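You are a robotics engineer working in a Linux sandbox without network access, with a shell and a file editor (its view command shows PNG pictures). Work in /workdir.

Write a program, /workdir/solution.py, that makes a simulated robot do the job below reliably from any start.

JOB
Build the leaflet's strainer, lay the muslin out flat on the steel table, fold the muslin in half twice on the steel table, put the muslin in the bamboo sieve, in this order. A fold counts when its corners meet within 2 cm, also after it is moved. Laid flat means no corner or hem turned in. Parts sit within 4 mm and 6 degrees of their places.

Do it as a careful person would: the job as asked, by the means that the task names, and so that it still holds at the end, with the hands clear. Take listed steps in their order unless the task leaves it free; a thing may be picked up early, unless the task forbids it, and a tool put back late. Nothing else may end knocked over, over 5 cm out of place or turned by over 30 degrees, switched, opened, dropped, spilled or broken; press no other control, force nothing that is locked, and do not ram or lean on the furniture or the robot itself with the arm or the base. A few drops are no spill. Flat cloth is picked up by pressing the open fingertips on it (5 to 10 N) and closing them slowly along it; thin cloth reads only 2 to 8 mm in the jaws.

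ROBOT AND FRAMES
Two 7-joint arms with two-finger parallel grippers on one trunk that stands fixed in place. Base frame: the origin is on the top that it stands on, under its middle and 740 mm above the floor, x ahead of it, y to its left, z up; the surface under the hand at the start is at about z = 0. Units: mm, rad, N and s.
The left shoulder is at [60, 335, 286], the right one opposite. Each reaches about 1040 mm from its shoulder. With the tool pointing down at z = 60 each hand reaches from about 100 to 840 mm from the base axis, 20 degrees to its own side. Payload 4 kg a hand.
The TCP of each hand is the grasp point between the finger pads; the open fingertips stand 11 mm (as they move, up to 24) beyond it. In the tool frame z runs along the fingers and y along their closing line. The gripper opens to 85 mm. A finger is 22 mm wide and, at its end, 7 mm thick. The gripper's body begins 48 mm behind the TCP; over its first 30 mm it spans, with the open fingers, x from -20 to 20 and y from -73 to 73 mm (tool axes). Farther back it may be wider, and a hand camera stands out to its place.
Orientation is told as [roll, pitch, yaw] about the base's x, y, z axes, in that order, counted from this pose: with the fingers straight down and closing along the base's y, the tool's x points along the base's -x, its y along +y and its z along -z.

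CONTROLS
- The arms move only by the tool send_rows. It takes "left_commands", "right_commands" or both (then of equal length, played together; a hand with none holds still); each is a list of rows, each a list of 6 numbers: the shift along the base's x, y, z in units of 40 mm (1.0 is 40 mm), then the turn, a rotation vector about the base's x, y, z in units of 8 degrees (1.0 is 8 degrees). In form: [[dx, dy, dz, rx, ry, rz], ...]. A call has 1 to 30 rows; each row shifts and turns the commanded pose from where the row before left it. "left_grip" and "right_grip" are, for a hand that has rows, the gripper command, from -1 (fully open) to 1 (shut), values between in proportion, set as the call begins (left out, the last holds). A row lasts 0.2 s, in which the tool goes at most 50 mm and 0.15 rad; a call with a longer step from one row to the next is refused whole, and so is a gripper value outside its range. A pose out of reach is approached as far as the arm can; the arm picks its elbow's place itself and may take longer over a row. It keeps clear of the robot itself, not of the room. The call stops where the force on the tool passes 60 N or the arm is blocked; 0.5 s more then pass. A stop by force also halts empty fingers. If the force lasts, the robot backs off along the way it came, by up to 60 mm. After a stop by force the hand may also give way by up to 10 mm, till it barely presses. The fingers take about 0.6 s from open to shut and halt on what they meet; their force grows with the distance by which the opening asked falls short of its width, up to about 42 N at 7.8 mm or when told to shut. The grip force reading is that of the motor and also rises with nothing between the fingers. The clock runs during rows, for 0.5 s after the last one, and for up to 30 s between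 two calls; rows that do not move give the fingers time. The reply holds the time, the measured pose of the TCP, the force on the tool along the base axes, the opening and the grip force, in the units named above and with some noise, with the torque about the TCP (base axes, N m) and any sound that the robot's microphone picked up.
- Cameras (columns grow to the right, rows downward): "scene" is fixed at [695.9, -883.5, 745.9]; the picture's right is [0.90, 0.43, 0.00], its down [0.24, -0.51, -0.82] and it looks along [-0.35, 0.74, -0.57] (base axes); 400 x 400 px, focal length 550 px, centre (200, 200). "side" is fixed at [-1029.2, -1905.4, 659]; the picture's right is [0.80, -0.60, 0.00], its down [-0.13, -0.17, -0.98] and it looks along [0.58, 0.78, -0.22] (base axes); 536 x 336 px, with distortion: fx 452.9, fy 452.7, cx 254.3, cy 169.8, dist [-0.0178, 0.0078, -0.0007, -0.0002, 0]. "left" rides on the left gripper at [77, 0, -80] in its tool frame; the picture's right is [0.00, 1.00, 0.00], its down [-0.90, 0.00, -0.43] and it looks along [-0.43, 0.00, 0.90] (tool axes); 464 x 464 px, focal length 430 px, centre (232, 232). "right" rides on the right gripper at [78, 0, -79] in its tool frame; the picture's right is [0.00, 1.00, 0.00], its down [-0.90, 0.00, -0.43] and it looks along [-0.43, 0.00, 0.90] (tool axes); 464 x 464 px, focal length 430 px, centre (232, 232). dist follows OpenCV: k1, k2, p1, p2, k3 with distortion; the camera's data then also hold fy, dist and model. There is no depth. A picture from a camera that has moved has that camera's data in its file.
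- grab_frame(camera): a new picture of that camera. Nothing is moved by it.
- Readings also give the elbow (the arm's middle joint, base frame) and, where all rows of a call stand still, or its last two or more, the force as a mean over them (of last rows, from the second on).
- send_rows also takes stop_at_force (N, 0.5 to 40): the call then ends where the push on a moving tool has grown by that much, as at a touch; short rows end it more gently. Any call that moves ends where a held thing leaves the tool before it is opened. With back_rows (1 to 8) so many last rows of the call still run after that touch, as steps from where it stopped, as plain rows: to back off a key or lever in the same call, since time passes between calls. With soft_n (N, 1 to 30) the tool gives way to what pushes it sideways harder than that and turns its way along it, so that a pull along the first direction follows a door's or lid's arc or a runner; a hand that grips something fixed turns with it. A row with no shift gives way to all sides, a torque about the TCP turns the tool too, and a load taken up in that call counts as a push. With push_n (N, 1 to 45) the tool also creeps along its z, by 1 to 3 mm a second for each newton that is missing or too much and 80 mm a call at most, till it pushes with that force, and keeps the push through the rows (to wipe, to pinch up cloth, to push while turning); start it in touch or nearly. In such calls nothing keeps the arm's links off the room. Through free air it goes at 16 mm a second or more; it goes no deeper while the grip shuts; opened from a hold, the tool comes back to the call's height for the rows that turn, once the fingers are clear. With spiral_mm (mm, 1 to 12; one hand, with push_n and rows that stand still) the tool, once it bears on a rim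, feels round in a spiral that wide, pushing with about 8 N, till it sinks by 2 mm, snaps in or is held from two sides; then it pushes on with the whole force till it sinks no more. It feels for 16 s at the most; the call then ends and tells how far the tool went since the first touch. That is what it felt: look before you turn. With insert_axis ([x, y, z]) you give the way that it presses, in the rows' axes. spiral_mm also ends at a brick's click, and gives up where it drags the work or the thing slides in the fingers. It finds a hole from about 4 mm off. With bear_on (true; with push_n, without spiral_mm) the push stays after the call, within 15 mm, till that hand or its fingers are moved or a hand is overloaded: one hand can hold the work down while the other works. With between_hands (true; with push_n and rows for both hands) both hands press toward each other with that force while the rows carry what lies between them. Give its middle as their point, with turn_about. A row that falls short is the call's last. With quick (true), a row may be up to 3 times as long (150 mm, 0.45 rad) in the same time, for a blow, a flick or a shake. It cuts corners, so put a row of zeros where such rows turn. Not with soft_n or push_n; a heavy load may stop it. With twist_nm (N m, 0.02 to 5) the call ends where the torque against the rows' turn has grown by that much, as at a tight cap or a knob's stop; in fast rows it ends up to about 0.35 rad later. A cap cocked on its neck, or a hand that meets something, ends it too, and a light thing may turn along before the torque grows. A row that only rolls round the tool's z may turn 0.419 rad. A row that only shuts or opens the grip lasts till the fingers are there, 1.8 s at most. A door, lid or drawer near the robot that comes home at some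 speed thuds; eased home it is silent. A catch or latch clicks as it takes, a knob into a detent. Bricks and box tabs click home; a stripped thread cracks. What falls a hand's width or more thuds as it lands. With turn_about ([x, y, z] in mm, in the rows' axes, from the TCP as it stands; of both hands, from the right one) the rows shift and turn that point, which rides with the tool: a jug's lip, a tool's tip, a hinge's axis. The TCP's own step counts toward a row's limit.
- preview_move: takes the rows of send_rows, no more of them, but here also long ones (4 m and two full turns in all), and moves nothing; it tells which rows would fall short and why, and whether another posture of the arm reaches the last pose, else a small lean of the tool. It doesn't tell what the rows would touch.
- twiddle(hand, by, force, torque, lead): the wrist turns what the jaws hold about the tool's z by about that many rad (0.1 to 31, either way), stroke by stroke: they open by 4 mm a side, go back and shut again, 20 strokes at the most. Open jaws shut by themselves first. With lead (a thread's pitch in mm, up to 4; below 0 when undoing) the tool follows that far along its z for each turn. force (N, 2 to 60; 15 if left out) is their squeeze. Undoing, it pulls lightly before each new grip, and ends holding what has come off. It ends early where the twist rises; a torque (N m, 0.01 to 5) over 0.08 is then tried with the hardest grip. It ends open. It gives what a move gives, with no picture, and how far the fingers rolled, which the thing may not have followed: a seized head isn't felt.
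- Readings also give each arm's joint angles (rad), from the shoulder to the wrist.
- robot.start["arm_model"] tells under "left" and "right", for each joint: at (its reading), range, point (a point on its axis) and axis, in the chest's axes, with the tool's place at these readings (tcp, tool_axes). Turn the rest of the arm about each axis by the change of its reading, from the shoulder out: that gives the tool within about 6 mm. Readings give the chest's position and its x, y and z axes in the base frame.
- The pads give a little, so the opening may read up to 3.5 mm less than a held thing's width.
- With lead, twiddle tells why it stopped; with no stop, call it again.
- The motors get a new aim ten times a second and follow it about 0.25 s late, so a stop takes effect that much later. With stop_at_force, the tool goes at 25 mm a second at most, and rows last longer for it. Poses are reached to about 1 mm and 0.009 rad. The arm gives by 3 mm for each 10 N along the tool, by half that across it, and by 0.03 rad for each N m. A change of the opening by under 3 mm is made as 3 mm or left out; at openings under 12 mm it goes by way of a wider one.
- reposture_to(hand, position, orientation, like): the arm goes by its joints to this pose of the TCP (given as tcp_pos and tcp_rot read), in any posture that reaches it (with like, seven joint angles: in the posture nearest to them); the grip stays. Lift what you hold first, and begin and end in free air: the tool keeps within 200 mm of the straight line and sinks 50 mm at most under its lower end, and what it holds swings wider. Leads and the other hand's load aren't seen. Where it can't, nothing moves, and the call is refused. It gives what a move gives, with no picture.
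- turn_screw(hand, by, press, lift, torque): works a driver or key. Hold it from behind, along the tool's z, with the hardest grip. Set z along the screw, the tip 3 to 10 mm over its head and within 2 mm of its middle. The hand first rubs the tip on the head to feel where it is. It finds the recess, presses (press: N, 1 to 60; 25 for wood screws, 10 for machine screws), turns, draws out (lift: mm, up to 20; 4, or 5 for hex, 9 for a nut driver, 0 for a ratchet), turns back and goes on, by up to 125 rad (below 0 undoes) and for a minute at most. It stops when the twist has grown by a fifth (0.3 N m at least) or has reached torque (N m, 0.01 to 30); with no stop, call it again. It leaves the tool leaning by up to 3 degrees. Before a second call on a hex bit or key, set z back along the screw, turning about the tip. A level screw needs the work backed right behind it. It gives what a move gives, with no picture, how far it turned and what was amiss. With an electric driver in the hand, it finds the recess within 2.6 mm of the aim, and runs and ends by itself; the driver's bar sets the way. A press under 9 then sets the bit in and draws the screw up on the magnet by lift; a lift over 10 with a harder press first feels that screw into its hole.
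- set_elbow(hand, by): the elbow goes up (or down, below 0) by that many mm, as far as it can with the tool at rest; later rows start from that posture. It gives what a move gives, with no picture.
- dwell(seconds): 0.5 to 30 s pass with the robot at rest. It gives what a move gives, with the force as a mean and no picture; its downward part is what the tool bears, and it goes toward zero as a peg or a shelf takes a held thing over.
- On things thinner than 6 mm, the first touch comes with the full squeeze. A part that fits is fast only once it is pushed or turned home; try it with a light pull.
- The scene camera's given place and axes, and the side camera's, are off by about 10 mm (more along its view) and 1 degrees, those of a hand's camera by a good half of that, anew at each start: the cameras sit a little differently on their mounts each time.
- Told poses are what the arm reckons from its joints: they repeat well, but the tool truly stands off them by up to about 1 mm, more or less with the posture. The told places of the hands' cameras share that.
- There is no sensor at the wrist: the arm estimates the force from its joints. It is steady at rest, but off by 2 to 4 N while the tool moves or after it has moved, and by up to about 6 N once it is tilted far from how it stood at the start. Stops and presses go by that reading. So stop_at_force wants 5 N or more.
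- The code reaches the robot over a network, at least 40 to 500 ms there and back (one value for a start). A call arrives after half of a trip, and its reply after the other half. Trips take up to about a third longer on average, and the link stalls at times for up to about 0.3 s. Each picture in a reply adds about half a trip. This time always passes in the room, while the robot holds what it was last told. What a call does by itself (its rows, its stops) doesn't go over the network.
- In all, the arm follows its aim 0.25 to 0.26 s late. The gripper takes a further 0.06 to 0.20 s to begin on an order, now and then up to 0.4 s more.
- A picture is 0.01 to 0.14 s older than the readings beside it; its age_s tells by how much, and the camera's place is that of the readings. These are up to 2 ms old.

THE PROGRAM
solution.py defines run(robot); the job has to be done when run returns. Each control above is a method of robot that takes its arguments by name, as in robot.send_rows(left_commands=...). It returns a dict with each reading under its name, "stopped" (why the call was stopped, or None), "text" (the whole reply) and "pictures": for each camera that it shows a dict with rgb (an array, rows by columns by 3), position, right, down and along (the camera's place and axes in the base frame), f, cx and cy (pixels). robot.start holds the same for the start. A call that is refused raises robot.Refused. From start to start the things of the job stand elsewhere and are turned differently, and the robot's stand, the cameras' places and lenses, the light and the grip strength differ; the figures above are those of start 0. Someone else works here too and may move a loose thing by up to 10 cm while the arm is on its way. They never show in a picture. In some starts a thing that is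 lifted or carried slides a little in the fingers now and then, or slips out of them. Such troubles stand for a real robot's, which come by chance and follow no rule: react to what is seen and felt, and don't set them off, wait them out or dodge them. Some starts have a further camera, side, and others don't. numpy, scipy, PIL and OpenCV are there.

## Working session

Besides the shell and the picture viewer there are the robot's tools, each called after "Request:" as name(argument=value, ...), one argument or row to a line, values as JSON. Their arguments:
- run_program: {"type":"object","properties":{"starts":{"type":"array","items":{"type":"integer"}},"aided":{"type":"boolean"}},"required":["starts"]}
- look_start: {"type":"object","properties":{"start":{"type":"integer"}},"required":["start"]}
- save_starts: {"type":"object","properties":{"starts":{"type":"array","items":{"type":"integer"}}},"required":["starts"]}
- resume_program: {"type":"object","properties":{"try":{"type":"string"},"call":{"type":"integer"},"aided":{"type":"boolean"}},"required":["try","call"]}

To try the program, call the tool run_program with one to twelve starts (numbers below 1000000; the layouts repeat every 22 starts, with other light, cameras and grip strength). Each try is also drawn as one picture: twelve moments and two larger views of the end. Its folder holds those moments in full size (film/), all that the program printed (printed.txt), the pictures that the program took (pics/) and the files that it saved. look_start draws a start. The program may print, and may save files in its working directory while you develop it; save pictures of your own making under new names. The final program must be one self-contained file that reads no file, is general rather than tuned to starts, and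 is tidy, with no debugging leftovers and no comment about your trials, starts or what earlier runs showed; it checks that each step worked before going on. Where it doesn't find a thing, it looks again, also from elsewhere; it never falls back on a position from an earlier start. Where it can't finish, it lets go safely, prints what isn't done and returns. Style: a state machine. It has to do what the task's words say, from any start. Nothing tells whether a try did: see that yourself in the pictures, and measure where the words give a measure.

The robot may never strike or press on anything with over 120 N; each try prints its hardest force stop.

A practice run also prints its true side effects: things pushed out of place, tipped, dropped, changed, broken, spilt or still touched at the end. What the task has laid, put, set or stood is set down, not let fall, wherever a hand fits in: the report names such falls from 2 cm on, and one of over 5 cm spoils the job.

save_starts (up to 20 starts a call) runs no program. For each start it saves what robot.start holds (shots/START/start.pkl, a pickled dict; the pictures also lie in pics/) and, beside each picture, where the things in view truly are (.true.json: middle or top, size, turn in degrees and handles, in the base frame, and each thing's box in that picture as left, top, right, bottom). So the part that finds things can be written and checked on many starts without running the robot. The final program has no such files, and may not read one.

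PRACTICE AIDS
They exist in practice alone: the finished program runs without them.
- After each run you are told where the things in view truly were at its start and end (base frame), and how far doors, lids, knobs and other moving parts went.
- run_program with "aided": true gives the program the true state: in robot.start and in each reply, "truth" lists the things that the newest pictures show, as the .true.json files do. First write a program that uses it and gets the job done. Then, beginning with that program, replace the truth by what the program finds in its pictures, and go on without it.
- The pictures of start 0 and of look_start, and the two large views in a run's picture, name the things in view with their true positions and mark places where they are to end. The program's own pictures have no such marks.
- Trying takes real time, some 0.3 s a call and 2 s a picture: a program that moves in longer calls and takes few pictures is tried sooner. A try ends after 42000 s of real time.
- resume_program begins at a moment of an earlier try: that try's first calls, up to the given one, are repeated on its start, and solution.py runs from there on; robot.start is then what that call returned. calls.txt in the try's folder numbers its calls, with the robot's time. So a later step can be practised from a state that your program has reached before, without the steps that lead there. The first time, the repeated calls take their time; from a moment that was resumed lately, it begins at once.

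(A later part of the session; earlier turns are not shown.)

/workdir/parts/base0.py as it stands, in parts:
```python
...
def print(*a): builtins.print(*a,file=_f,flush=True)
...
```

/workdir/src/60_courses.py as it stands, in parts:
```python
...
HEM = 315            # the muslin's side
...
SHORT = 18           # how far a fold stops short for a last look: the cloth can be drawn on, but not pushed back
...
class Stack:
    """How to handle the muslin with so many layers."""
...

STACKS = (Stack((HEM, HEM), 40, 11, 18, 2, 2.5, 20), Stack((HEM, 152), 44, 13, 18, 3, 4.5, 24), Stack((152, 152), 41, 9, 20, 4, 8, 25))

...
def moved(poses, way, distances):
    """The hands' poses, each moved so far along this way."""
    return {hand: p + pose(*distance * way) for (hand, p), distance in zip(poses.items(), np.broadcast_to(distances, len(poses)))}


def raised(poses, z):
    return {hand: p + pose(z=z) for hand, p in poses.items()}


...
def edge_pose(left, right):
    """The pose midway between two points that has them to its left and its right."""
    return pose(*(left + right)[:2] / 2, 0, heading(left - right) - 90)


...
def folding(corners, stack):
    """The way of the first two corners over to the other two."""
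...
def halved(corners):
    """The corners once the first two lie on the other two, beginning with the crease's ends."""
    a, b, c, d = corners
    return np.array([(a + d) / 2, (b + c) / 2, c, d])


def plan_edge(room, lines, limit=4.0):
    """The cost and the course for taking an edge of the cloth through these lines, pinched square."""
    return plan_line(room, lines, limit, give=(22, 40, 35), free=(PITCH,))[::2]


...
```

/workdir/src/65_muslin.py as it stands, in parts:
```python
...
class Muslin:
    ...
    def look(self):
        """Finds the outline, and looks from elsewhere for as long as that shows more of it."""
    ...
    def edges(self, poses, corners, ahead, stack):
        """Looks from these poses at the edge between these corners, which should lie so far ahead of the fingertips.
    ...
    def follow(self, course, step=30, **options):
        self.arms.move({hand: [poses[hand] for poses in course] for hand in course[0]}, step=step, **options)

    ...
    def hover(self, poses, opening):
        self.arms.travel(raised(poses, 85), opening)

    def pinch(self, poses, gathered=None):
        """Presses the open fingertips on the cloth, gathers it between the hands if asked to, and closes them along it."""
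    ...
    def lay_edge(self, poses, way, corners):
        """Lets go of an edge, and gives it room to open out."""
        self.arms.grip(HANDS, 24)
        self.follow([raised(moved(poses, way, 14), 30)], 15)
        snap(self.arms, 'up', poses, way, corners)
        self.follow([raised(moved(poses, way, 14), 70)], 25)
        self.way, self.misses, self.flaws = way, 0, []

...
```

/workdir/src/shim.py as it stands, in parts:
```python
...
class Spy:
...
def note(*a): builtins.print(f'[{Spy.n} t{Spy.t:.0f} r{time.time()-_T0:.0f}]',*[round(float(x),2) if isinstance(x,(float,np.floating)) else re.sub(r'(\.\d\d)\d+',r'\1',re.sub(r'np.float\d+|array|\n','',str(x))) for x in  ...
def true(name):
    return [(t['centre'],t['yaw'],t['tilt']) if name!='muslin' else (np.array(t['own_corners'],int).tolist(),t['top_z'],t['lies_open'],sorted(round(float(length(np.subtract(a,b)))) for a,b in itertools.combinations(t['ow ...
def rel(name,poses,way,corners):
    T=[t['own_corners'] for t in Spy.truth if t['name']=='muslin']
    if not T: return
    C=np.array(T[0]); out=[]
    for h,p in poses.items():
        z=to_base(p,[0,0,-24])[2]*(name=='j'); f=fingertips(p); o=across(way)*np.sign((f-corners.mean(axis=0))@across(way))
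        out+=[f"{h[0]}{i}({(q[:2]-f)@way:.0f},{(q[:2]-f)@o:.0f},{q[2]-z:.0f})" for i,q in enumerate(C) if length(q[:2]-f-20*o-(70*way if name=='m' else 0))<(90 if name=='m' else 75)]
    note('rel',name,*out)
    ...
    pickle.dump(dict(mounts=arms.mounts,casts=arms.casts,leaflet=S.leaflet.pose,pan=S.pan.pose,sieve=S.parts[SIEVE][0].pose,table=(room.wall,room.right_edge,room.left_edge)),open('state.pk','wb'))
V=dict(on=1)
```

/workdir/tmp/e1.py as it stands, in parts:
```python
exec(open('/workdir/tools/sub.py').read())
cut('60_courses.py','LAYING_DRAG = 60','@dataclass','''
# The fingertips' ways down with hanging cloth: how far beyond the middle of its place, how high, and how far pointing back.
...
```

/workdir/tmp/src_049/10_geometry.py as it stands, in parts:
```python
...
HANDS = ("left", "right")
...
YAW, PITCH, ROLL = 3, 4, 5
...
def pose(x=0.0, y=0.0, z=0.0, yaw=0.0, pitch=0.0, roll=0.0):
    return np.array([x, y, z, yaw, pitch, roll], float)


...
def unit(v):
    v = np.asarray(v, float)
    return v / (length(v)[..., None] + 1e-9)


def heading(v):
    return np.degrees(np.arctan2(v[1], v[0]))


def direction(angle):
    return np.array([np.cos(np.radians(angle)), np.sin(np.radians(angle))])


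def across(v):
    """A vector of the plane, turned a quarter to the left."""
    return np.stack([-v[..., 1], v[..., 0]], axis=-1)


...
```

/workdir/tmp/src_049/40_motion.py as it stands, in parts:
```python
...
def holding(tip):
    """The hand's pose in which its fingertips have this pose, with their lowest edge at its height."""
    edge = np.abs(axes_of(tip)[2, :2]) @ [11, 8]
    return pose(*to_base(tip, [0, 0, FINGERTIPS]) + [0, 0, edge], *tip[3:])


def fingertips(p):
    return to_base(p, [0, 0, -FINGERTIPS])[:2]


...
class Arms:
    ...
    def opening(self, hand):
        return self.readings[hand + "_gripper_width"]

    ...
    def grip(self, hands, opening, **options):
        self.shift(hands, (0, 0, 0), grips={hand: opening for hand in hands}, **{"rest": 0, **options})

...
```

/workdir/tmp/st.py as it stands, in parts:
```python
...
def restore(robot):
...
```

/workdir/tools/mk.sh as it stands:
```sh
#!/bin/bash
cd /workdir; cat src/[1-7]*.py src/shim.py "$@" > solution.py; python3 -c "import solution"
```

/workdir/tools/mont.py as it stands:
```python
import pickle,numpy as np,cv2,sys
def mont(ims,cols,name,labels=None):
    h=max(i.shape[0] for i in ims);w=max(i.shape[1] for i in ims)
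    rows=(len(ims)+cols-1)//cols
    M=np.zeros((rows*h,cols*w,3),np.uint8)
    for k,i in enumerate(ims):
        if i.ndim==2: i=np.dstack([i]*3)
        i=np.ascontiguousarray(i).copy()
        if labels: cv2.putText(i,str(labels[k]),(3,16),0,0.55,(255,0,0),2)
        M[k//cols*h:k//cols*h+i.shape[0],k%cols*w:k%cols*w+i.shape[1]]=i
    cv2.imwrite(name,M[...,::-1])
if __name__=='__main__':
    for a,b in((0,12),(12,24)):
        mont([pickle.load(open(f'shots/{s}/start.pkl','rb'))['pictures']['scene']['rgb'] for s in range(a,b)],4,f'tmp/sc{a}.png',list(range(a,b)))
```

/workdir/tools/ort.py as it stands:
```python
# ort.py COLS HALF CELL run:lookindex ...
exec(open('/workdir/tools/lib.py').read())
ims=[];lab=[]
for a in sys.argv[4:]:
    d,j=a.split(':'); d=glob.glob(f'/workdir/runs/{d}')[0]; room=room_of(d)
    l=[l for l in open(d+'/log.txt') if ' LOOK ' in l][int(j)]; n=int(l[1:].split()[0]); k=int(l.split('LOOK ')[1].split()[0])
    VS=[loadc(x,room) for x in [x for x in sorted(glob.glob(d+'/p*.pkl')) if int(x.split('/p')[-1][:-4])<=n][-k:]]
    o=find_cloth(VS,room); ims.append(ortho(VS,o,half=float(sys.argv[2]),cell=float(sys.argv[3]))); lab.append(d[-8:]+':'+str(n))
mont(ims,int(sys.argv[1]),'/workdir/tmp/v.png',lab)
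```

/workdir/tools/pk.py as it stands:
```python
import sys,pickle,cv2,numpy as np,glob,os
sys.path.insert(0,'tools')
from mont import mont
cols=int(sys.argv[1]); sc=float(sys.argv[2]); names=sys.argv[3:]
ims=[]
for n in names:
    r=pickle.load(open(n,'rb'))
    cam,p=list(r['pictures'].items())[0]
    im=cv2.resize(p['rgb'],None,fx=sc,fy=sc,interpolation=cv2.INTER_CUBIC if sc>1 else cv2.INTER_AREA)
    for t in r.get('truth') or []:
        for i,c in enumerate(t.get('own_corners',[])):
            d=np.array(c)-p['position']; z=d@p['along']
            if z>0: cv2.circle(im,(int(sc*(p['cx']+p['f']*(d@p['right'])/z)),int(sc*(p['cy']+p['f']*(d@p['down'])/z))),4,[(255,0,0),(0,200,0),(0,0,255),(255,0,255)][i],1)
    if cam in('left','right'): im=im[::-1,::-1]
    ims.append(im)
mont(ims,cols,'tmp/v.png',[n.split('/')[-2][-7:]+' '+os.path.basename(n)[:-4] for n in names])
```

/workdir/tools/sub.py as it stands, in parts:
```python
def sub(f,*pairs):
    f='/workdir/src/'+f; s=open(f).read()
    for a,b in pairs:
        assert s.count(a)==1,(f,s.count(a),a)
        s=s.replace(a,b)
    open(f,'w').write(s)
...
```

View /workdir/tmp/v.png

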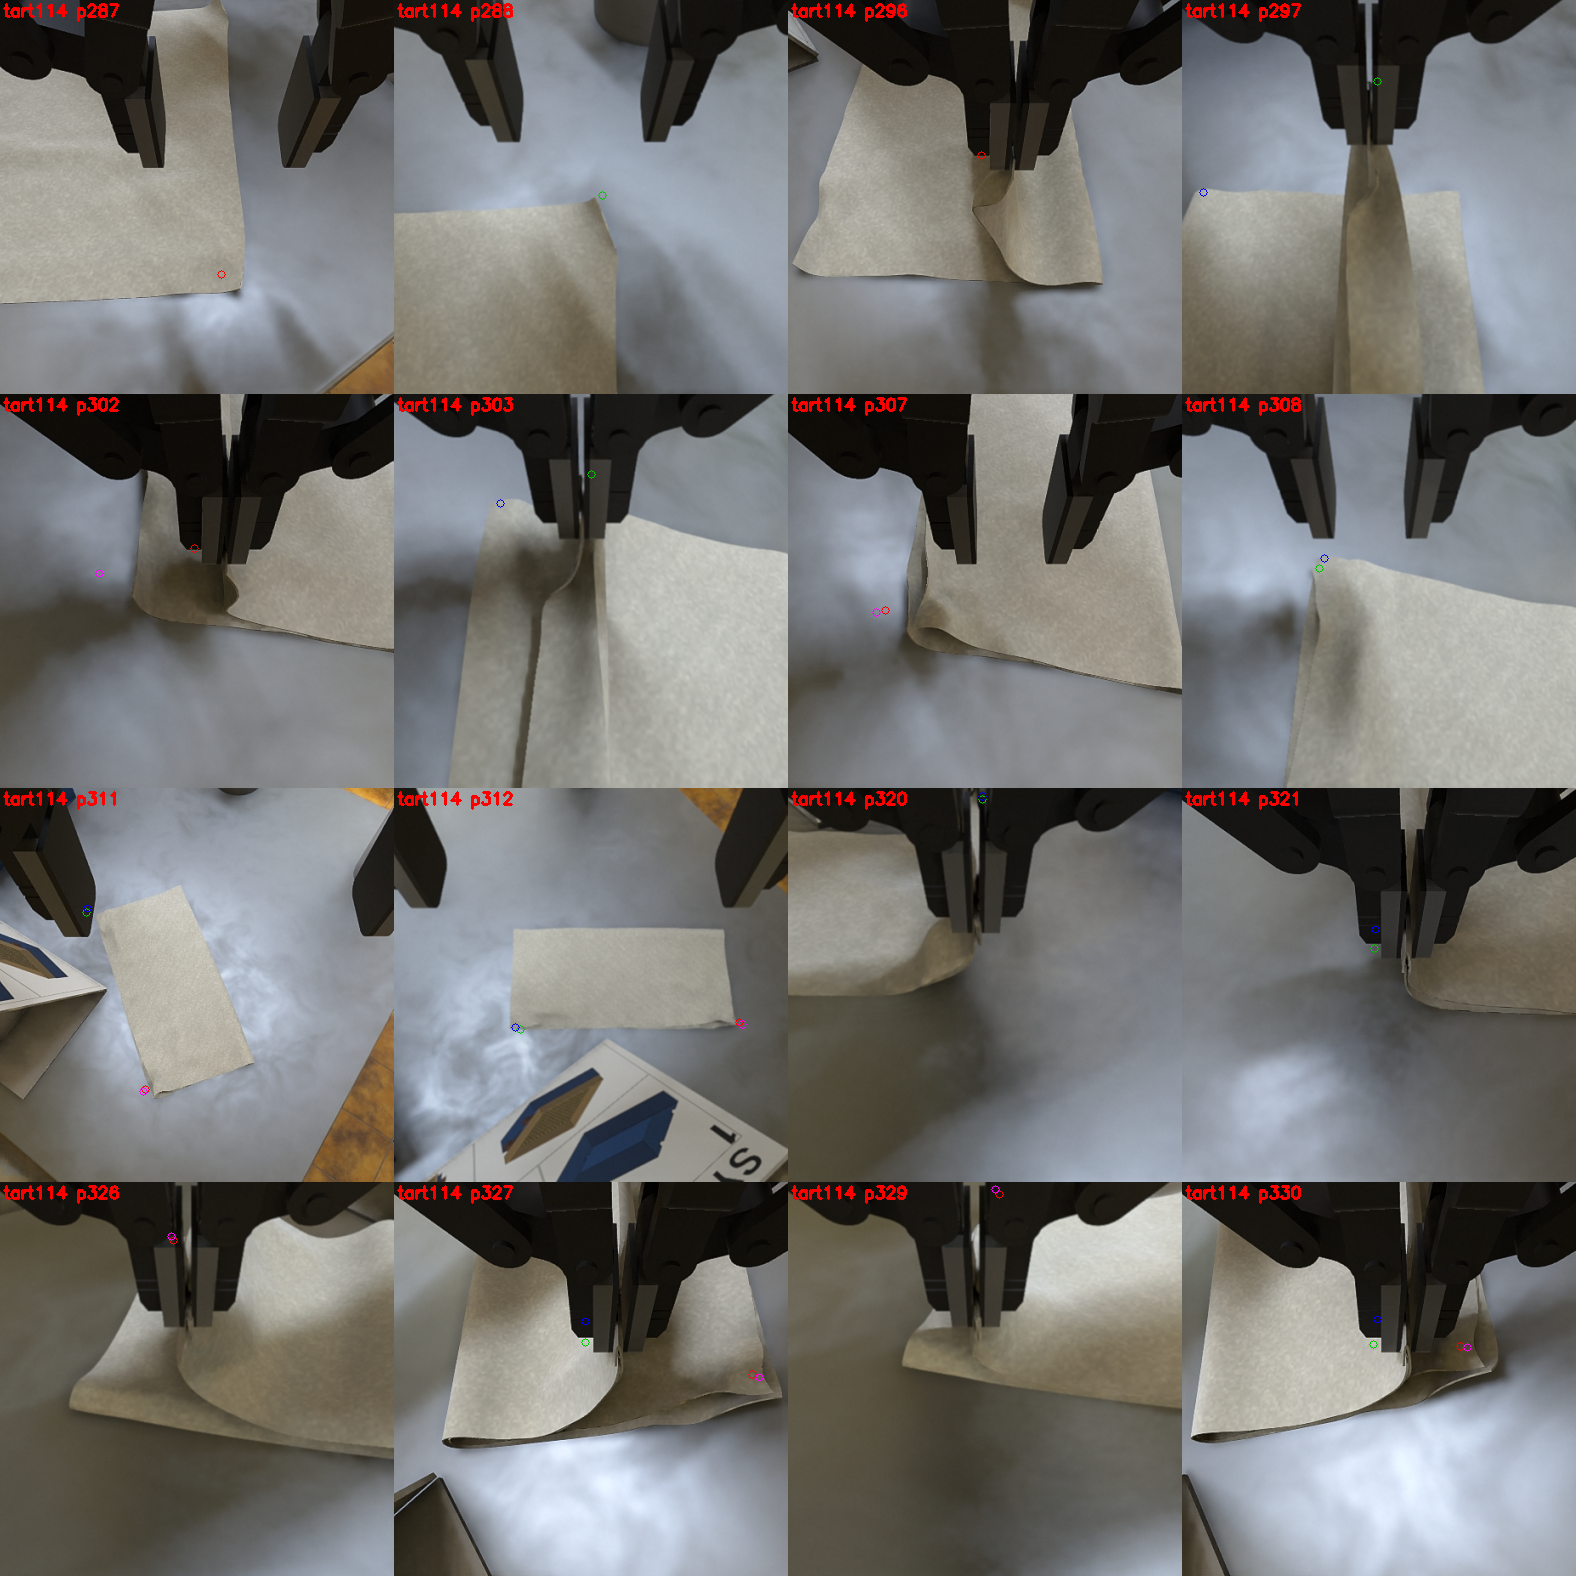

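```bash
cd /workdir && for p in $(ls runs | cut -d_ -f1 | uniq); do d=$(ls -d runs/${p}_* | head -1); n=$(ls -d runs/${p}_* | wc -l); echo "$p n=$n dwell=$(grep -c 'dwell(' $d/solution.py) $(grep -h ' VAR ' runs/${p}_*/log.txt 2>/dev/null | sed 's/.*VAR //' | tr -d "{}':," | sort -u | head -3 | tr '\n' ';' | cut -c1-150) $(grep -h '^STACKS' $d/solution.py | cut -c10-110)"; done | tail -38; grep -h "STATE\|END" runs/051_start114/log.txt | cut -c1-40 | tr '\n' ' '
```

```text
015 n=1 dwell=1  
016 n=1 dwell=2  
017 n=1 dwell=1  
018 n=1 dwell=1  
019 n=1 dwell=1  
020 n=1 dwell=1 left 26 26 0 bear [f0 (-0.4) ((1.3) (7.7)) ((1.6) (8.3)) 1.6] before [[-22 -7 12] [-30 -29 4]] lifted [[-28 -15 4] [-3 -32 27]] after [[-37 -19 1] [-3 
021 n=1 dwell=1  
022 n=1 dwell=1  
023 n=1 dwell=1  
024 n=1 dwell=1  
025 n=1 dwell=2 0 36 30 w 1.6 held 0.0 hang None [308 435 282 z (10.0) top 19.0] -> [307 430 282 z (2.0) top 20.0];1 36 120 w 1.6 held 6.5 hang (135 (13.0)) [279 385  
026 n=1 dwell=2  
027 n=12 dwell=1  
028 n=1 dwell=1  
029 n=1 dwell=1  
030 n=1 dwell=1  
031 n=1 dwell=1  
032 n=12 dwell=1  
033 n=4 dwell=1  
034 n=12 dwell=1  
035 n=1 dwell=1  
036 n=1 dwell=1  
037 n=1 dwell=1  
038 n=12 dwell=1  
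039 n=1 dwell=1  
040 n=1 dwell=1  
041 n=1 dwell=1  (Stack((HEM, HEM), 34, 2, 2.5, 28, 8), Stack((HEM, 156), 37, 3, 4.5, 33, 12), Stack((158, 155), 41, 4
042 n=12 dwell=1  (Stack((HEM, HEM), 34, 2, 2.5, 28, 8), Stack((HEM, 156), 37, 3, 4.5, 33, 12), Stack((158, 155), 41, 4
043 n=1 dwell=1  (Stack((HEM, HEM), 34, 2, 2.5, 28, 8), Stack((HEM, 156), 37, 3, 4.5, 33, 12), Stack((158, 155), 41, 4
044 n=1 dwell=1  (Stack((HEM, HEM), 34, 2, 2.5), Stack((HEM, 156), 37, 3, 4.5), Stack((158, 155), 41, 4, 8))
045 n=1 dwell=2  (Stack((HEM, HEM), 34, 2, 2.5), Stack((HEM, 156), 37, 3, 4.5), Stack((158, 155), 41, 4, 8))
046 n=12 dwell=1 direct 0 fi 24 ti 24 F False on 1;direct 0 fi 24 ti 24 F True on 1;direct 0 fi 45 ti 45 F True on 1; (Stack((HEM, HEM), 34, 2, 2.5, 33), Stack((HEM, 156), 40, 3, 4.5, 36), Stack((158, 155), 41, 4, 8, 0)
047 n=12 dwell=1 bite=18 rel=0 ahead=18 press=0;bite=18 rel=0 ahead=18 press=1;bite=18 rel=0 ahead=8 press=0; (Stack((HEM, HEM), 34, 2, 2.5, 33), Stack((HEM, 156), 40, 3, 4.5, 36), Stack((158, 155), 41, 4, 8, 0)
tack((HEM,HEM),34,2,2.5,20),Stack((HEM,152),40,3,4.5,22),Stack((158,155),41,4,8,0))
048 n=12 dwell=1 on 1 one 0 S 2;on 1 one 40 S 0;on 1 one 40 S 2; (Stack((HEM, HEM), 27, 4.5, 32, 2, 2.5, 20), Stack((HEM, 152), 33, 7.5, 24, 3, 4.5, 26), Stack((152, 
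049 n=12 dwell=1 on 1 hem -2 z 0;on 1 hem -2 z 9;on 1 hem 2 z 0; (Stack((HEM, HEM), 35, 8.5, 28, 2, 2.5, 15), Stack((HEM, 152), 39, 10.5, 24, 3, 4.5, 15), Stack((152,
050 n=1 dwell=1  (Stack((HEM, HEM), 35, 8.5, 28, 2, 2.5, 15), Stack((HEM, 152), 39, 10.5, 24, 3, 4.5, 15), Stack((152,
051 n=12 dwell=1 on 1 hem 0 f1 0 f2 1;on 1 hem 0 f1 1 f2 0;on 1 hem 180 f1 1 f2 0; (Stack((HEM, HEM), 40, 11, 18, 2, 2.5, 20), Stack((HEM, 152), 44, 13, 18, 3, 4.5, 24), Stack((152, 15
[0 t0 r0] STATE SURVEY [18 t30 r36] STATE INSPECT [24 t55 r56] STATE ADD_BATTEN [50 t110 r116] STATE INSPECT [54 t118 r124] STATE ADD_BATTEN [71 t146 r153] STATE INSPECT [76 t155 r164] STATE ADD_BATTEN [102 t204 r219] STATE INSPECT [107 t214 r230] STATE ADD_SIEVE [125 t245 r259] STATE INSPECT [130 t258 r272] STATE ADD_SIEVE [154 t303 r325] STATE INSPECT [159 t316 r354] STATE ASSESS [162 t336 r370] STATE SPREAD [172 t363 r541] STATE ASSESS [175 t366 r547] STATE SPREAD [185 t396 r745] STATE ASSESS [188 t400 r750] STATE SPREAD [199 t432 r939] STATE ASSESS [202 t436 r944] STATE SMOOTH [223 t501 r1177] STATE ASSESS [226 t507 r1183] STATE SMOOTH [231 t523 r1246] STATE ASSESS [234 t527 r1252] STATE TURN_OVER [250 t556 r1432] STATE ASSESS [254 t565 r1441] STATE SMOOTH [282 t655 r1788] STATE ASSESS [285 t661 r1795] STATE FOLD [309 t688 r1956] STATE ASSESS [312 t692 r1961] STATE FOLD [336 t725 r2214] STATE ASSESS [340 t733 r2224] STATE STOW [359 t778 r2541] STATE VERIFY [363 t793 r2554] END 1.0 0.0 [([[418, -2 
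```

```bash
cd /workdir && cat > tools/wid.py <<'EOF'
import sys,glob,re
for d in sorted(sum((glob.glob(f'/workdir/runs/{a}*') for a in sys.argv[1:]),[])):
    L=[re.sub(r'\s+',' ',l.split('] ',1)[-1]) for l in open(d+'/log.txt')]
    f=None;prev=''
    for b in L:
        if b.startswith('FOLD'): f=b[5]; u=j=h=''
        elif f and b.startswith('rel u'): u=b[6:]
        elif f and b.startswith('hems'): h=b[5:].split(']')[0].replace('(','').replace(')','')
        elif b.startswith('LOOK'):
            m=re.findall(r'\[([^\[\]]*)\]',b); s=[round(float(x)) for x in m[0].split()]
            if f and u: print(d[-12:].replace('start',''),f,prev,s,h,u.replace(') ',')'))
            f=None; prev=s
EOF
python3 tools/wid.py 051 047 | sed 's/, / /g' | sort -k2,2 -s
```

```text
/047_72 0 [313 284 304 292] [259 172 399 212] [3.6 nan 1.2 nan l0(42,17,9)l1(25,2,5)r2(2,13,32)r3(22,1,1)
/047_73 0 [314 294 314 292] [318 147 317 141] [-0.9 nan -0.6 nan l0(22,23,5)l3(57,25,7)r1(19,10,7)r2(55,21,7)
/047_75 0 [314 313 314 303] [225 184 396 169] [-0.9 nan -2.1 nan l1(19,23,11)l2(11,25,19)r0(31,29,4)r3(26,20,3)
/047_77 0 [312 315 313 304] [314 152 312 149] [-0.3 nan 2. nan l2(16,25,10)l3(26,20,11)r0(29,36,13)r1(22,19,3)
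/047_78 0 [301 305 315 303] [310 159 313 152] [-1.7 nan 1.5 nan l0(18,16,1)l1(28,15,1)r2(20,22,1)r3(28,22,9)
/047_79 0 [301 287 304 284] [289 159 328 141] [-8.4 nan -3.9 nan l2(40,26,7)l3(57,17,2)r0(37,24,5)r1(34,11,3)
/047_80 0 [311 314 308 306] [317 157 316 152] [-5.1 nan 1.5 nan l0(44,26,7)l1(46,13,3)r2(15,29,11)r3(24,25,1)
/047_81 0 [312 294 301 314] [313 151 318 154] [ 2.6 nan -0.6 nan l0(54,26,13)l3(39,18,17)r1(66,24,14)r2(48,16,19)
/047_82 0 [313 313 311 308] [313 156 317 152] [-5.4 nan -2.7 nan l0(29,26,1)l1(20,19,11)r2(23,18,13)r3(22,19,11)
051_104 0 [314 308 310 305] [308 155 318 152] [-1.44 0.50 l0(27,12,5)l1(25,14,4)r2(19,13,14)r3(27,8,19)
051_108 0 [313 309 314 309] [316 150 317 155] [nan -3.69 r0(17,12,6)r1(23,14,3)l2(43,10,14)l3(43,16,17)
051_111 0 [319 306 304 311] [313 157 312 149] [-1.29 -21.99 l0(26,7,8)l1(23,1,6)r2(37,14,9)r3(40,12,1)
051_112 0 [311 308 313 310] [316 161 311 159] [nan nan r2(37,20,7)r3(17,14,2)l0(10,12,1)l1(13,-3,11)
051_114 0 [311 309 302 306] [311 156 318 154] [nan 2.00 l0(40,22,10)l3(43,24,12)r1(24,9,2)r2(22,17,1)
051_116 0 [309 309 314 307] [312 153 317 145] [8.90 2.00 l0(1,19,15)l3(22,13,15)r1(24,-8,7)r2(22,12,7)
051_117 0 [306 314 314 306] [312 154 317 157] [-3.69 7.10 l1(21,8,19)l2(4,18,16)r0(37,16,5)r3(7,11,18)
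/047_72 1 [259 172 399 212] [139 108 178 214] [nan nan nan nan l0(-13,7,4)l1(6,-41,5)l2(28,18,4)
/047_73 1 [318 147 317 141] [157 146 147 146] [ 1.2 nan -2.1 nan r0(27,-19,5)r1(41,-19,5)r2(15,22,21)r3(29,20,8)
/047_75 1 [225 184 396 169] [152 171 190 165] [nan nan 0.8 nan l0(-45,45,1)l2(23,47,8)r1(-9,9,32)
/047_77 1 [314 152 312 149] [157 154 154 154] [ 0.3 nan -1.5 nan l0(33,15,16)l1(13,4,13)l2(34,20,10)l3(29,31,10)
/047_78 1 [310 159 313 152] [158 160 163 152] [-2.1 nan -3.9 nan l0(71,5,1)l2(71,19,27)l3(32,17,27)
/047_80 1 [317 157 316 152] [176 155 151 156] [-0.9 nan 2.9 nan l0(32,4,7)l1(-47,-19,7)l2(30,21,10)l3(6,33,1)
/047_81 1 [313 151 318 154] [159 155 159 153] [-4.9 nan -1.8 nan l0(49,28,8)l1(47,12,23)l2(61,14,11)l3(46,12,15)
/047_82 1 [313 156 317 152] [164 154 154 157] [-0.9 nan 4.4 nan l0(26,33,1)l1(22,22,8)l2(35,19,25)l3(23,13,16)
051_104 1 [308 155 318 152] [159 151 142 163] [10.55 nan l0(7,29,1)l1(12,28,1)l2(39,23,9)l3(21,4,15)
051_108 1 [316 150 317 155] [168 159 147 153] [nan nan r0(26,13,19)r1(34,17,14)r2(16,16,1)r3(22,14,3)
051_112 1 [316 161 311 159] [167 147 161 138] [nan nan r0(10,7,1)r1(-6,0,4)r2(12,19,24)r3(-12,-14,8)
051_114 1 [311 156 318 154] [159 153 152 152] [nan nan l0(16,15,5)l1(22,18,16)l2(21,14,13)l3(19,21,7)
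051_116 1 [312 153 317 145] [155 156 149 151] [nan nan r0(20,-12,2)r1(16,16,16)r2(17,19,21)r3(10,18,14)
051_117 1 [312 154 317 157] [161 152 156 160] [20.90 nan l0(17,5,20)l1(13,19,13)l2(26,4,13)l3(32,-9,4)
```

```bash
cd /workdir && python3 tools/fs.py 049 mj | grep -v "^ [0-9]* \(FO\|ST\)" | sed 's/ !s now the measured one//g' | cut -c1-210; diff <(sed -n '/def sound_hems/,/def fold/p' tmp/src_049/65_muslin.py) <(sed -n '/def sound_hems/,/def fold/p' src/65_muslin.py); grep -h hemcosts runs/051*/log.txt | cut -d' ' -f5- | tr -d '() ' | tr '\n' ' '
```

```text
== 49_start100 on 1 hem -2 z 9 L0.25 SP w1.9,2.4 L0.66
 133 TU |b l1(-1,30,1)r2(-3,28,1) w1.9,1.9 |u l1(15,30,1)r2(15,27,2) L0.96 SM L0.96 SM L0.96 SM L0.96
 186 TU |b r2(-4,27,2)l1(-5,24,1) w1.9,1.6 |u r2(13,31,12)l1(19,23,11) L0.95 SM L0.97
== 49_start101 on 1 hem 2 z 9 L0.22 SP w6.4,1.7 L0.66
 131 TU |b r2(-17,30,13)l3(25,16,13) w2.0,2.9 |u r2(17,28,16)l3(-6,26,19) L0.79 SM L0.96 SM sX !muslin is out of reach SH L0.96 SM L0.54
 196 TU |b r2(1,30,13)l0(-8,27,7) w1.7,1.7 |u r2(5,38,5)l0(19,21,1) L0.48 SP w1.7,2.0 L0.96 SM L0.95
 261 TU |b l0(-8,25,2)r3(11,6,1) w2.0,2.0 |u l0(34,28,4)r3(10,24,13) L0.95 SM L0.95 SM !ell short of its place
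== 49_start102 on 1 hem -2 z 9 !thing above the batten L0.22 SP w1.4,2.2 L0.68
 157 TU |b r1(-7,30,1)l2(-5,30,1) w1.4,1.4 |u r1(20,28,1)l2(20,23,2) L0.96
== 49_start103 on 1 hem -2 z 0 L0.25 SP w1.9,1.6 L0.79
 131 TU |b l1(-4,29,1)r2(-4,31,1) w1.9,1.9 |u l1(12,29,1)r2(16,26,1) L0.95
== 49_start104 on 1 hem -2 z 9 !en is not where it was !thing above the batten !thing above the batten !thing above the batten !thing above the batten !thing above the batten !thing above the batten !thing abov
== 49_start105 on 1 hem -2 z 0 L0.23 SP w2.9,9.3 L0.82
 134 TU |b l1(-5,28,1)r2(-9,29,1) w1.9,1.9 |u l1(15,30,1)r2(16,28,2) L0.95
== 49_start106 on 1 hem 2 z 0 L0.21 SP w3.2,6.8 L0.54 SP w2.0,2.0 L0.94 SM L0.96
 189 TU |b l2(-2,25,4)r1(20,-2,1) w2.0,2.0 |u l2(11,25,14)r1(7,-0,8) L0.95 SM L0.96 SM L0.96
== 49_start107 on 1 hem 2 z 0 L0.27 SP w1.9,1.6 L0.62 SP w1.9,2.4 L0.95 SM L0.96
 169 TU |b r2(-11,23,12)l1(17,-4,1) w1.9,1.9 |u r2(20,24,13)l1(-5,-5,8) L0.89 SM L0.88 SM L0.87 SM L0.9 SM L0.9
 296 TU |b l2(-7,28,10)r3(-2,54,3) w1.6,1.6 |u l2(19,17,12)r3(32,55,1) L0.94 SM L0.94 SM L0.95 SM
== 049_start96 on 1 hem -2 z 9 L0.22 SP w2.5,2.0 L0.61 SP w2.0,2.0 L0.86 SM L0.94 SM L0.95
== 049_start97 on 1 hem -2 z 0 !thing above the batten L0.19 SP w2.7,7.0 L0.7
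 150 TU |b r1(-3,28,1)l2(-3,32,1) w1.6,1.6 |u r1(9,22,1)l2(10,28,1) L0.96 SM L0.95
== 049_start98 on 1 hem -2 z 9 L0.22 SP w1.7,7.6 L0.79
 186 TU |b l1(-3,28,1)r2(-3,30,1) w2.1,2.1 |u l1(17,31,1)r2(21,29,4) L0.96 SM L0.96 SM L0.96 SM L0.96
 237 TU |b r2(-8,29,4)l1(-7,24,1) w2.1,2.1 |u r2(24,30,11)l1(21,28,14) L0.96 SM L0.97 SM L0.97 SM L0.96
== 049_start99 on 1 hem 2 z 9 !en is not where it was !oose batten is in view !oose batten is in view !oose batten is in view !en is not where it was !oose batten is in view !en is not where it was !en is not w
13,14c13,14
<         flipped = bool(self.is_in_shape() and self.flaws)
<         plan = next(filter(None, (self.plan_by_edge(hem[:2], flipped, LAYING) for hem in self.sound_hems())), None)
---
>         flipped = bool(self.is_in_shape() and self.flaws or V['f2'])
>         plan = next(filter(None, (self.plan_by_edge(hem[:2], flipped) for hem in self.sound_hems())), None)
22c22
<         self.follow(down[:-1] + [raised(down[-1], V['z'])], despite_slips=True)
---
>         self.follow(down, despite_slips=True)
[0.88,1.07,1.97] [0.49,0.62,1.0] [1.43,1.92,2.61] [1.68,1.75,1.79] [1.69,2.45,2.59] [1.22,1.4,2.28] [0.92,1.24,2.88] [0.79,1.44,1.93] [0.79,1.44,1.93] [1.48,1.98,2.06] [1.04,1.94,2.09] [0.89,1.24,1.36] [0.89,1.24,1.36] [0.95,1.75,1.81] [0.6,0.66,1.29] [1.38,2.07,2.12] [1.81,2.01,2.17] 
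```

```bash
cd /workdir && python3 tools/ort.py 6 230 1.8 $(for d in runs/049* runs/051*; do [ $(grep -c LOOK $d/log.txt) -gt 1 ] && echo $(basename $d):1; done)
```

```text
(no output)
```

View /workdir/tmp/v.png

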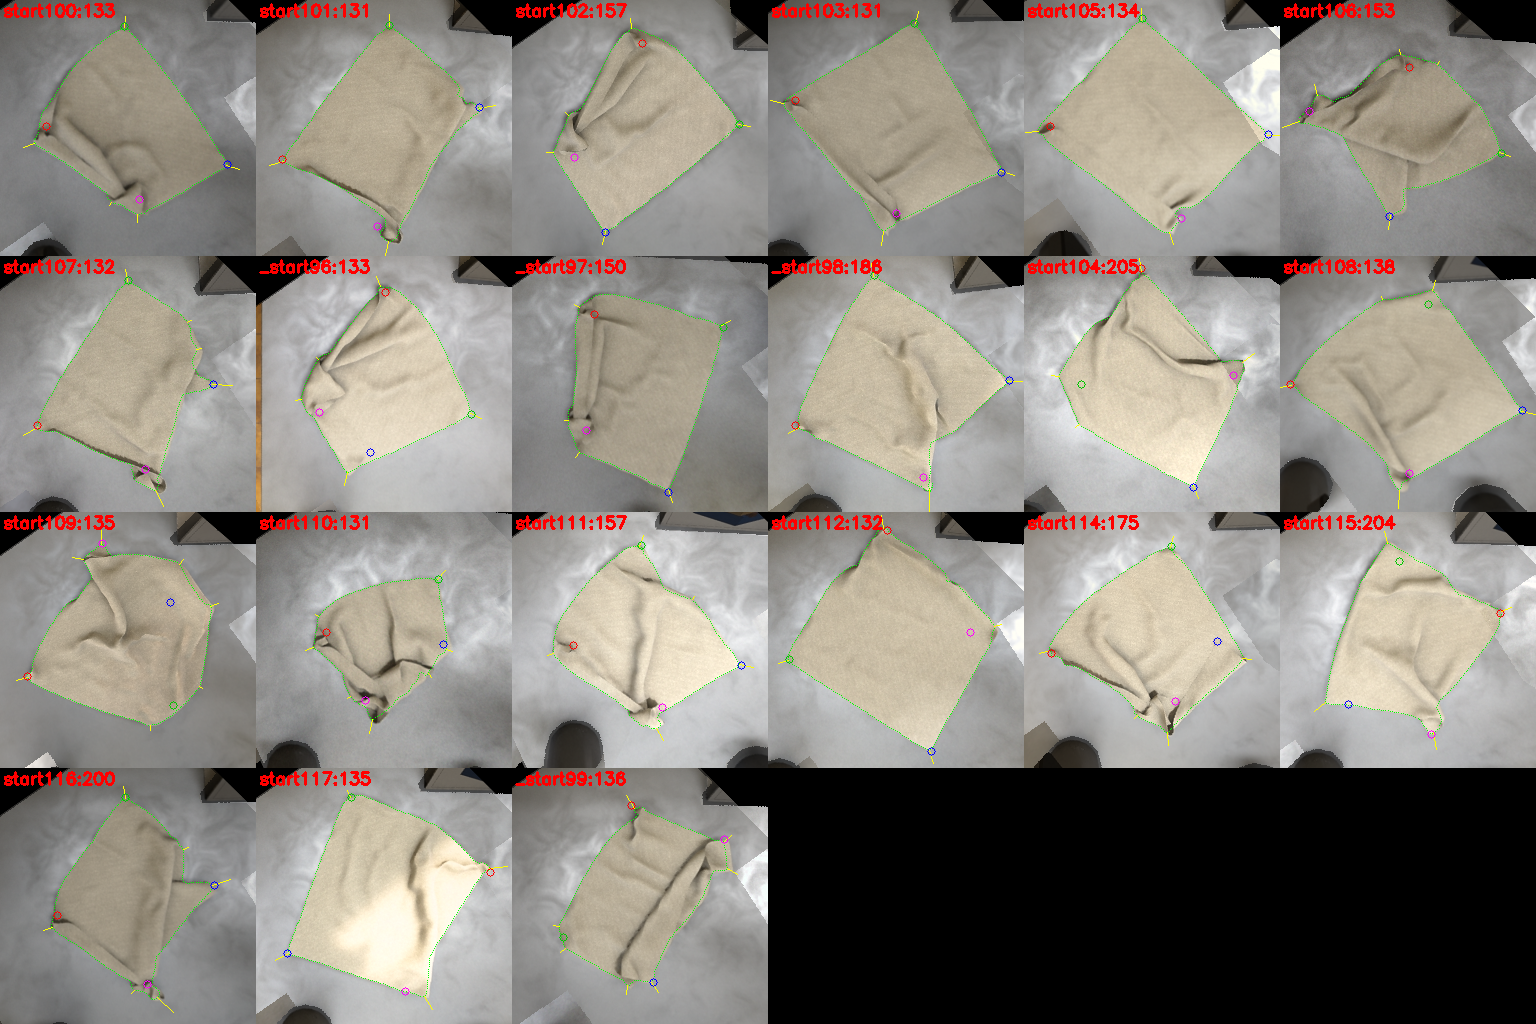

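```bash
cd /workdir && grep -n "LOOK\|STATE" runs/049_start103/log.txt | cut -c1-120 | tail -12; cat > /tmp/e.py <<'EOF'
exec(open('/workdir/tools/sub.py').read())
sub('60_courses.py',("STACKS = (Stack((HEM, HEM), 40, 11, 18, 2, 2.5, 20), Stack((HEM, 152), 44, 13, 18, 3, 4.5, 24)","STACKS = (Stack((HEM, HEM), 35, 8.5, 28, 2, 2.5, 20), Stack((HEM, 152), 39, 10.5, 24, 3, 4.5, 24)"))
EOF
python3 /tmp/e.py; cat tools/sub.py; cat tools/t_rig.py | head -60
```

```text
44:[131 t333 r633] LOOK 2 0.79 [307.2 284.1 296.4 241.1] [6.4 4.1 7.5 3.3] [312.6 129.3] [([[362, 310, 6], [501, 95, 1],
46:[131 t333 r633] STATE TURN_OVER
54:[145 t366 r825] STATE ASSESS
55:[148 t372 r831] LOOK 2 0.95 [308.9 310.1 313.6 300.8] [11.1  6.4 10.7  6. ] [326.6 125.7] [([[321, 340, 10], [536, 13
57:[148 t372 r831] STATE FOLD
75:[174 t416 r1174] STATE ASSESS
76:[177 t422 r1181] LOOK 2 0.48 [309.  157.2 316.3 147.2] [7.2 7.2 5.4 3.5] [347.5 108.1] [([[508, 155, 1], [502, 164, 4
78:[177 t422 r1181] STATE FOLD
94:[203 t468 r1586] STATE ASSESS
95:[206 t471 r1592] LOOK 2 0.24 [169.5 141.8 159.  163.3] [ 6.7 18.7 22.3  8.4] [344.3 -17. ] [([[395, -86, 7], [402, -7
96:[206 t471 r1592] STATE STOW
102:[222 t519 r1910] STATE VERIFY
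def sub(f,*pairs):
    f='/workdir/src/'+f; s=open(f).read()
    for a,b in pairs:
        assert s.count(a)==1,(f,s.count(a),a)
        s=s.replace(a,b)
    open(f,'w').write(s)
def cut(f,a,b,new):
    f='/workdir/src/'+f; s=open(f).read(); i=s.index(a); j=s.index(b,i) if b else len(s); open(f,'w').write(s[:i]+new+s[j:])
# dry run of solution.py's muslin actions on logged pictures, with arms that just arrive
import sys,os,glob,time,pickle
os.chdir('/workdir/tmp')
src=open('/workdir/tools/lib.py').read().replace("for f in sorted(glob.glob('/workdir/src/[1-8]*.py'))","for f in ['/workdir/solution.py']")
exec(src)
def note(*a): print(*[round(float(x),2) if isinstance(x,(float,np.floating)) else re.sub(r'np.float64|\n','',str(x))[:60] for x in a])
RNG=np.random.default_rng(int(sys.argv[3]) if len(sys.argv)>3 else 0)
d=glob.glob(f'/workdir/runs/{sys.argv[1]}')[0]; room=room_of(d)
class FR:
    def grab_frame(s,**k): pass
class FA(Arms):
    def __init__(s): s.room=room; s.P=dict(PARKED); s.readings={'stopped':None}; s.robot=FR(); s.rows=0
    def pose(s,h): return s.P[h].copy()
    def opening(s,h): return 2
    def force(s,h): return np.zeros(3)
    def play(s,paths,*a,**k): s.P.update({h:p[-1] for h,p in paths.items()}); s.rows+=max(map(len,paths.values()))+4
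    def travel(s,goals,opening=None): s.move(s.route(goals,opening))
    def look(s,h): return VS[h=='right']
L=[l for l in open(d+'/log.txt') if ' LOOK ' in l]; files=sorted(glob.glob(d+'/p*.pkl')); M=Muslin(FA(),room)
for a in sys.argv[2].split(','):
    j,f,act=a.split(':'); l=L[int(j)]; n=int(l[1:].split()[0]); k=int(l.split('LOOK ')[1].split()[0])
    VS=[loadc(x,room) for x in [x for x in files if int(x.split('/p')[-1][:-4])<=n][-k:]]
    M.outline=find_cloth(VS,room); M.place=M.outline.middle; M.folds=int(f); M.misses=1; M.way=np.array([.6,.8]); t=time.time(); M.arms.rows=0
    getattr(M,act)(*[room.things[2]]*(act=='stow')); print('--',act,'cpu',round(time.time()-t),'robot',M.arms.rows//5)
```

```bash
cd /workdir && cat > tmp/x.py <<'EOF'
def xfold(M,hold=0,short=4,step=35):
    A,stack=M.arms,M.stack; options=[]
    for k in (1,3) if M.folds else range(4):
        corners=np.roll(M.outline.corners,-k,axis=0)
        lines=folding(corners,stack); cost,course=plan_edge(M.room,lines)
        options.append((cost+3*(unit(corners[0]-corners[3])@M.way<0.7),course,corners))
    _,course,corners=min(options,key=lambda o:o[0]); note('FOLD',[o[0] for o in options])
    far=corners[:1:-1]; way=direction(edge_pose(*far)[YAW])
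    M.hover(course[0],stack.opening)
    hems,shift=M.edges(course[0],corners[:2],-stack.depth,stack)
    course[0]=moved(course[0],-way,np.nan_to_num(hems)); rel('b',course[0],way,corners[:2])
    M.pinch(course[0])
    last=moved(course[-1],way,SHORT-short)
    if hold:
        M.follow(course[1:4],step); A.readings=A.robot.dwell(seconds=hold); course=course[3:]
    M.follow(course[1:]+[raised(last,stack.skim-13)],step,despite_slips=True)
    M.folds,M.place=M.folds+1,halved(corners).mean(axis=0)
    note('release'); M.lay_edge(last,way,far)
    return Iron(M,last,way,far,stack)
class Iron:
    def __init__(s,M,last,way,far,stack): s.M,s.A,s.last,s.way,s.far,s.stack=M,M.arms,last,way,far,stack
    def at(s,along,out,z):
        r={}
        for h,p in s.last.items():
            f=fingertips(p); o=across(s.way)*np.sign((f-s.far.mean(axis=0))@across(s.way))
            r[h]=holding(pose(*f+along*s.way+out*o,z,heading(s.way)+90+180*round((p[YAW]-heading(s.way)-90)/180)))
        return r
    def log(s,name):
        s.A.look('left'); s.A.look('right'); rel(name,s.last,s.way,s.far)
    def wait(s,t): s.A.readings=s.A.robot.dwell(seconds=t); s.log(f'wait{t}')
    def press(s,F,rows,along=17,out=16):
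        A,M=s.A,s.M; z=s.stack.skim+2.5
        M.follow([s.at(-15,out,30)],grips=dict.fromkeys(HANDS,0),rest=2); M.follow([s.at(-15,out,z),s.at(along,out,z)],12)
        A.shift(HANDS,(0,0,0),rest=rows,push_n=F); A.shift(HANDS,(0,0,35),step=20,rest=3); s.log(f'press{F}x{rows}')
    def crimp(s,rows,back=0,along=12,out=16,up=0):
        A,M=s.A,s.M; z=s.stack.skim+2
        M.follow([s.at(along,out,32)],grips=dict.fromkeys(HANDS,36),rest=2); M.follow([s.at(along,out,z)],12)
        A.grip(HANDS,0,rest=rows); w=[A.opening(h) for h in HANDS]
        if back or up: M.follow([s.at(along-back,out,z+up),s.at(along,out,z)],8,despite_slips=True)
        A.grip(HANDS,30); A.shift(HANDS,(0,0,35),step=20,rest=3); s.log(f'crimp{rows},{back} {w}')
def begin(robot):
    job=restore(Spy(robot)); M=job.muslin; M.look()
    C=np.array(true('muslin')[0][0])[:,:2]; M.way=unit(C[1]+C[2]-C[0]-C[3]); return job,M
def run(robot):
  try: body(*begin(robot))
  except Exception as e: note(traceback.format_exc()); print('EXC',e)
EOF
cat > tmp/r.py <<'EOF'
def body(job,M):
    I=xfold(M); I.wait(4); I.press(20,2); I.press(20,28); I.press(44,4); I.crimp(0); I.crimp(0,back=20,up=20)
EOF
python3 tools/st.py 049_start103:145 && tools/mk.sh tmp/st.py tmp/x.py tmp/r.py
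```

```text
(no output)
```

Request:
resume_program(
  try="049_start103",
  call=145,
  aided=true,
)

```text
start 103: the program ran to its end; ended at 366 s after 0 calls; force stops 0; side effects: none; picture: runs/052_start103/film.png
truly, at the start (base frame, mm): sieve batten middle [442.0, 260.0, 13.0], turned -86.0 degrees; sieve batten middle [590.0, 158.0, 13.0], turned -50.0 degrees; bamboo sieve middle [269.0, 189.0, 21.0], turned 75.0 degrees; muslin middle [382.0, -80.0, 14.0], its own corners [[494.0, -103.0, 1.0], [461.0, -7.0, 1.0], [313.0, -92.0, 1.0], [300.0, -174.0, 1.0]], 26% lying open; steel table top [320.0, -54.0, 0.0], turned 90.0 degrees; bamboo sieve top [269.0, 189.0, 4.0], turned -105.0 degrees; light switch rocker middle [734.0, 150.0, 453.0], turned to 7.0 degrees (shut -7.0, open 7.0); strainer leaflet middle [610.0, -188.0, 133.0], turned -90.0 degrees; blue syrup pan middle [340.0, -370.0, 38.0], turned 0.0 degrees
truly, at the end (base frame, mm): sieve batten middle [341.0, -426.0, 79.0], turned 0.0 degrees; sieve batten middle [342.0, -316.0, 79.0], turned 0.0 degrees; bamboo sieve middle [340.0, -371.0, 104.0], turned 90.0 degrees; muslin middle [325.0, 126.0, 2.0], its own corners [[321.0, 340.0, 10.0], [536.0, 131.0, 1.0], [324.0, -86.0, 1.0], [112.0, 123.0, 1.0]], 96% lying open; steel table top [320.0, -54.0, 0.0], turned 90.0 degrees; bamboo sieve top [340.0, -371.0, 87.0], turned 180.0 degrees; strainer leaflet middle [610.0, -188.0, 133.0], turned -90.0 degrees; blue syrup pan middle [340.0, -370.0, 38.0], turned 0.0 degrees; light switch rocker middle [734.0, 150.0, 453.0], turned to 7.0 degrees (shut -7.0, open 7.0)
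truly, parts that move: light switch rocker turns from -7 (shut) to 7 (open) degrees: 7 at the start, 7 to 7 on the way, 7 at the end
EXC 'hem'
```

```bash
cd /workdir; grep "rel\|pinched\|FOLD\|Error\|!" $(ls -d runs/* | tail -1)/log.txt | cut -c1-200
```

```text
[0 t0 r2] Traceback (most recent call last):  File "solution.py", line 2013, in run    try: body(*begin(robot))               ~~~~~^^^^^^^  File "solution.py", line 2010, in begin    job=restore(Spy(r
```

```bash
cd /workdir && sed -i 's/^V=dict(on=1)/V=dict(on=1,hem=0,f1=1,f2=0)/' src/shim.py && tools/mk.sh tmp/st.py tmp/x.py tmp/r.py; cat > tools/x.sh <<'EOF'
#!/bin/bash
cd /workdir; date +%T; grep "rel \|pinched\|FOLD\|Error\|SETB" $(ls -d runs/* | tail -1)/log.txt | sed -E 's/ r[0-9]+\]/]/' | sed -E 's/^(.{60}).{40,}(.{160})$/\1...\2/'
EOF
chmod +x tools/x.sh
```

```text
(no output)
```

Request:
resume_program(
  try="049_start103",
  call=145,
  aided=true,
)

```text
start 103: the program ran to its end; ended at 469 s after 51 calls; force stops 0; side effects: none; picture: runs/053_start103/film.png
truly, at the start (base frame, mm): sieve batten middle [442.0, 260.0, 13.0], turned -86.0 degrees; sieve batten middle [590.0, 158.0, 13.0], turned -50.0 degrees; bamboo sieve middle [269.0, 189.0, 21.0], turned 75.0 degrees; muslin middle [382.0, -80.0, 14.0], its own corners [[494.0, -103.0, 1.0], [461.0, -7.0, 1.0], [313.0, -92.0, 1.0], [300.0, -174.0, 1.0]], 26% lying open; steel table top [320.0, -54.0, 0.0], turned 90.0 degrees; bamboo sieve top [269.0, 189.0, 4.0], turned -105.0 degrees; light switch rocker middle [734.0, 150.0, 453.0], turned to 7.0 degrees (shut -7.0, open 7.0); strainer leaflet middle [610.0, -188.0, 133.0], turned -90.0 degrees; blue syrup pan middle [340.0, -370.0, 38.0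], turned 0.0 degrees
truly, at the end (base frame, mm): sieve batten middle [341.0, -426.0, 79.0], turned 0.0 degrees; sieve batten middle [342.0, -316.0, 79.0], turned 0.0 degrees; bamboo sieve middle [340.0, -371.0, 104.0], turned 90.0 degrees; muslin middle [271.0, 188.0, 3.0], its own corners [[318.0, 355.0, 7.0], [325.0, 343.0, 13.0], [121.0, 112.0, 16.0], [107.0, 136.0, 4.0]], 51% lying open; steel table top [320.0, -54.0, 0.0], turned 90.0 degrees; bamboo sieve top [340.0, -371.0, 87.0], turned 180.0 degrees
truly, parts that move: light switch rocker turns from -7 (shut) to 7 (open) degrees: 7 at the start, 7 to 7 on the way, 7 at the end
```

```bash
/workdir/tools/x.sh
```

```text
00:44:43
[3 t382] FOLD [(0.34), (3.04), (3.08), (3.08)]
[6 t391] rel b r2(-1,24,1) l1(-5,26,1)
[9 t398] pinched [6.5, 1.9]
[14 t405] rel u r2(2,24,21) r3(36,20,3) l0(28,26,10) l1(7,24,15)
[18 t413] rel wait4 r2(2,24,21) r3(36,20,3) l0(28,26,10) l1(7,24,15)
[24 t422] rel press20x2 r2(24,28,13) r3(42,20,4) l0(35,28,8) l1(23,25,16)
[30 t436] rel press20x28 r2(24,28,13) r3(42,20,4) l0(35,28,8) l1(23,25,15)
[36 t446] rel press44x4 r2(24,28,13) r3(41,21,4) l0(35,28,8) l1(24,25,15)
[43 t455] rel crimp0,0 [1.6, 1.6] r2(17,28,15) r3(42,20,4) l0(36,29,8) l1(18,25,14)
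[51 t468] rel crimp0,20 [1.6, 1.6] r2(15,29,16) r3(42,20,4) l0(34,31,7) l1(20,27,13)
```

```bash
cd /workdir && python3 tools/pk.py 3 1.0 runs/053_start103/p0{13,23,42,14,24,43}.pkl
```

```text
(no output)
```

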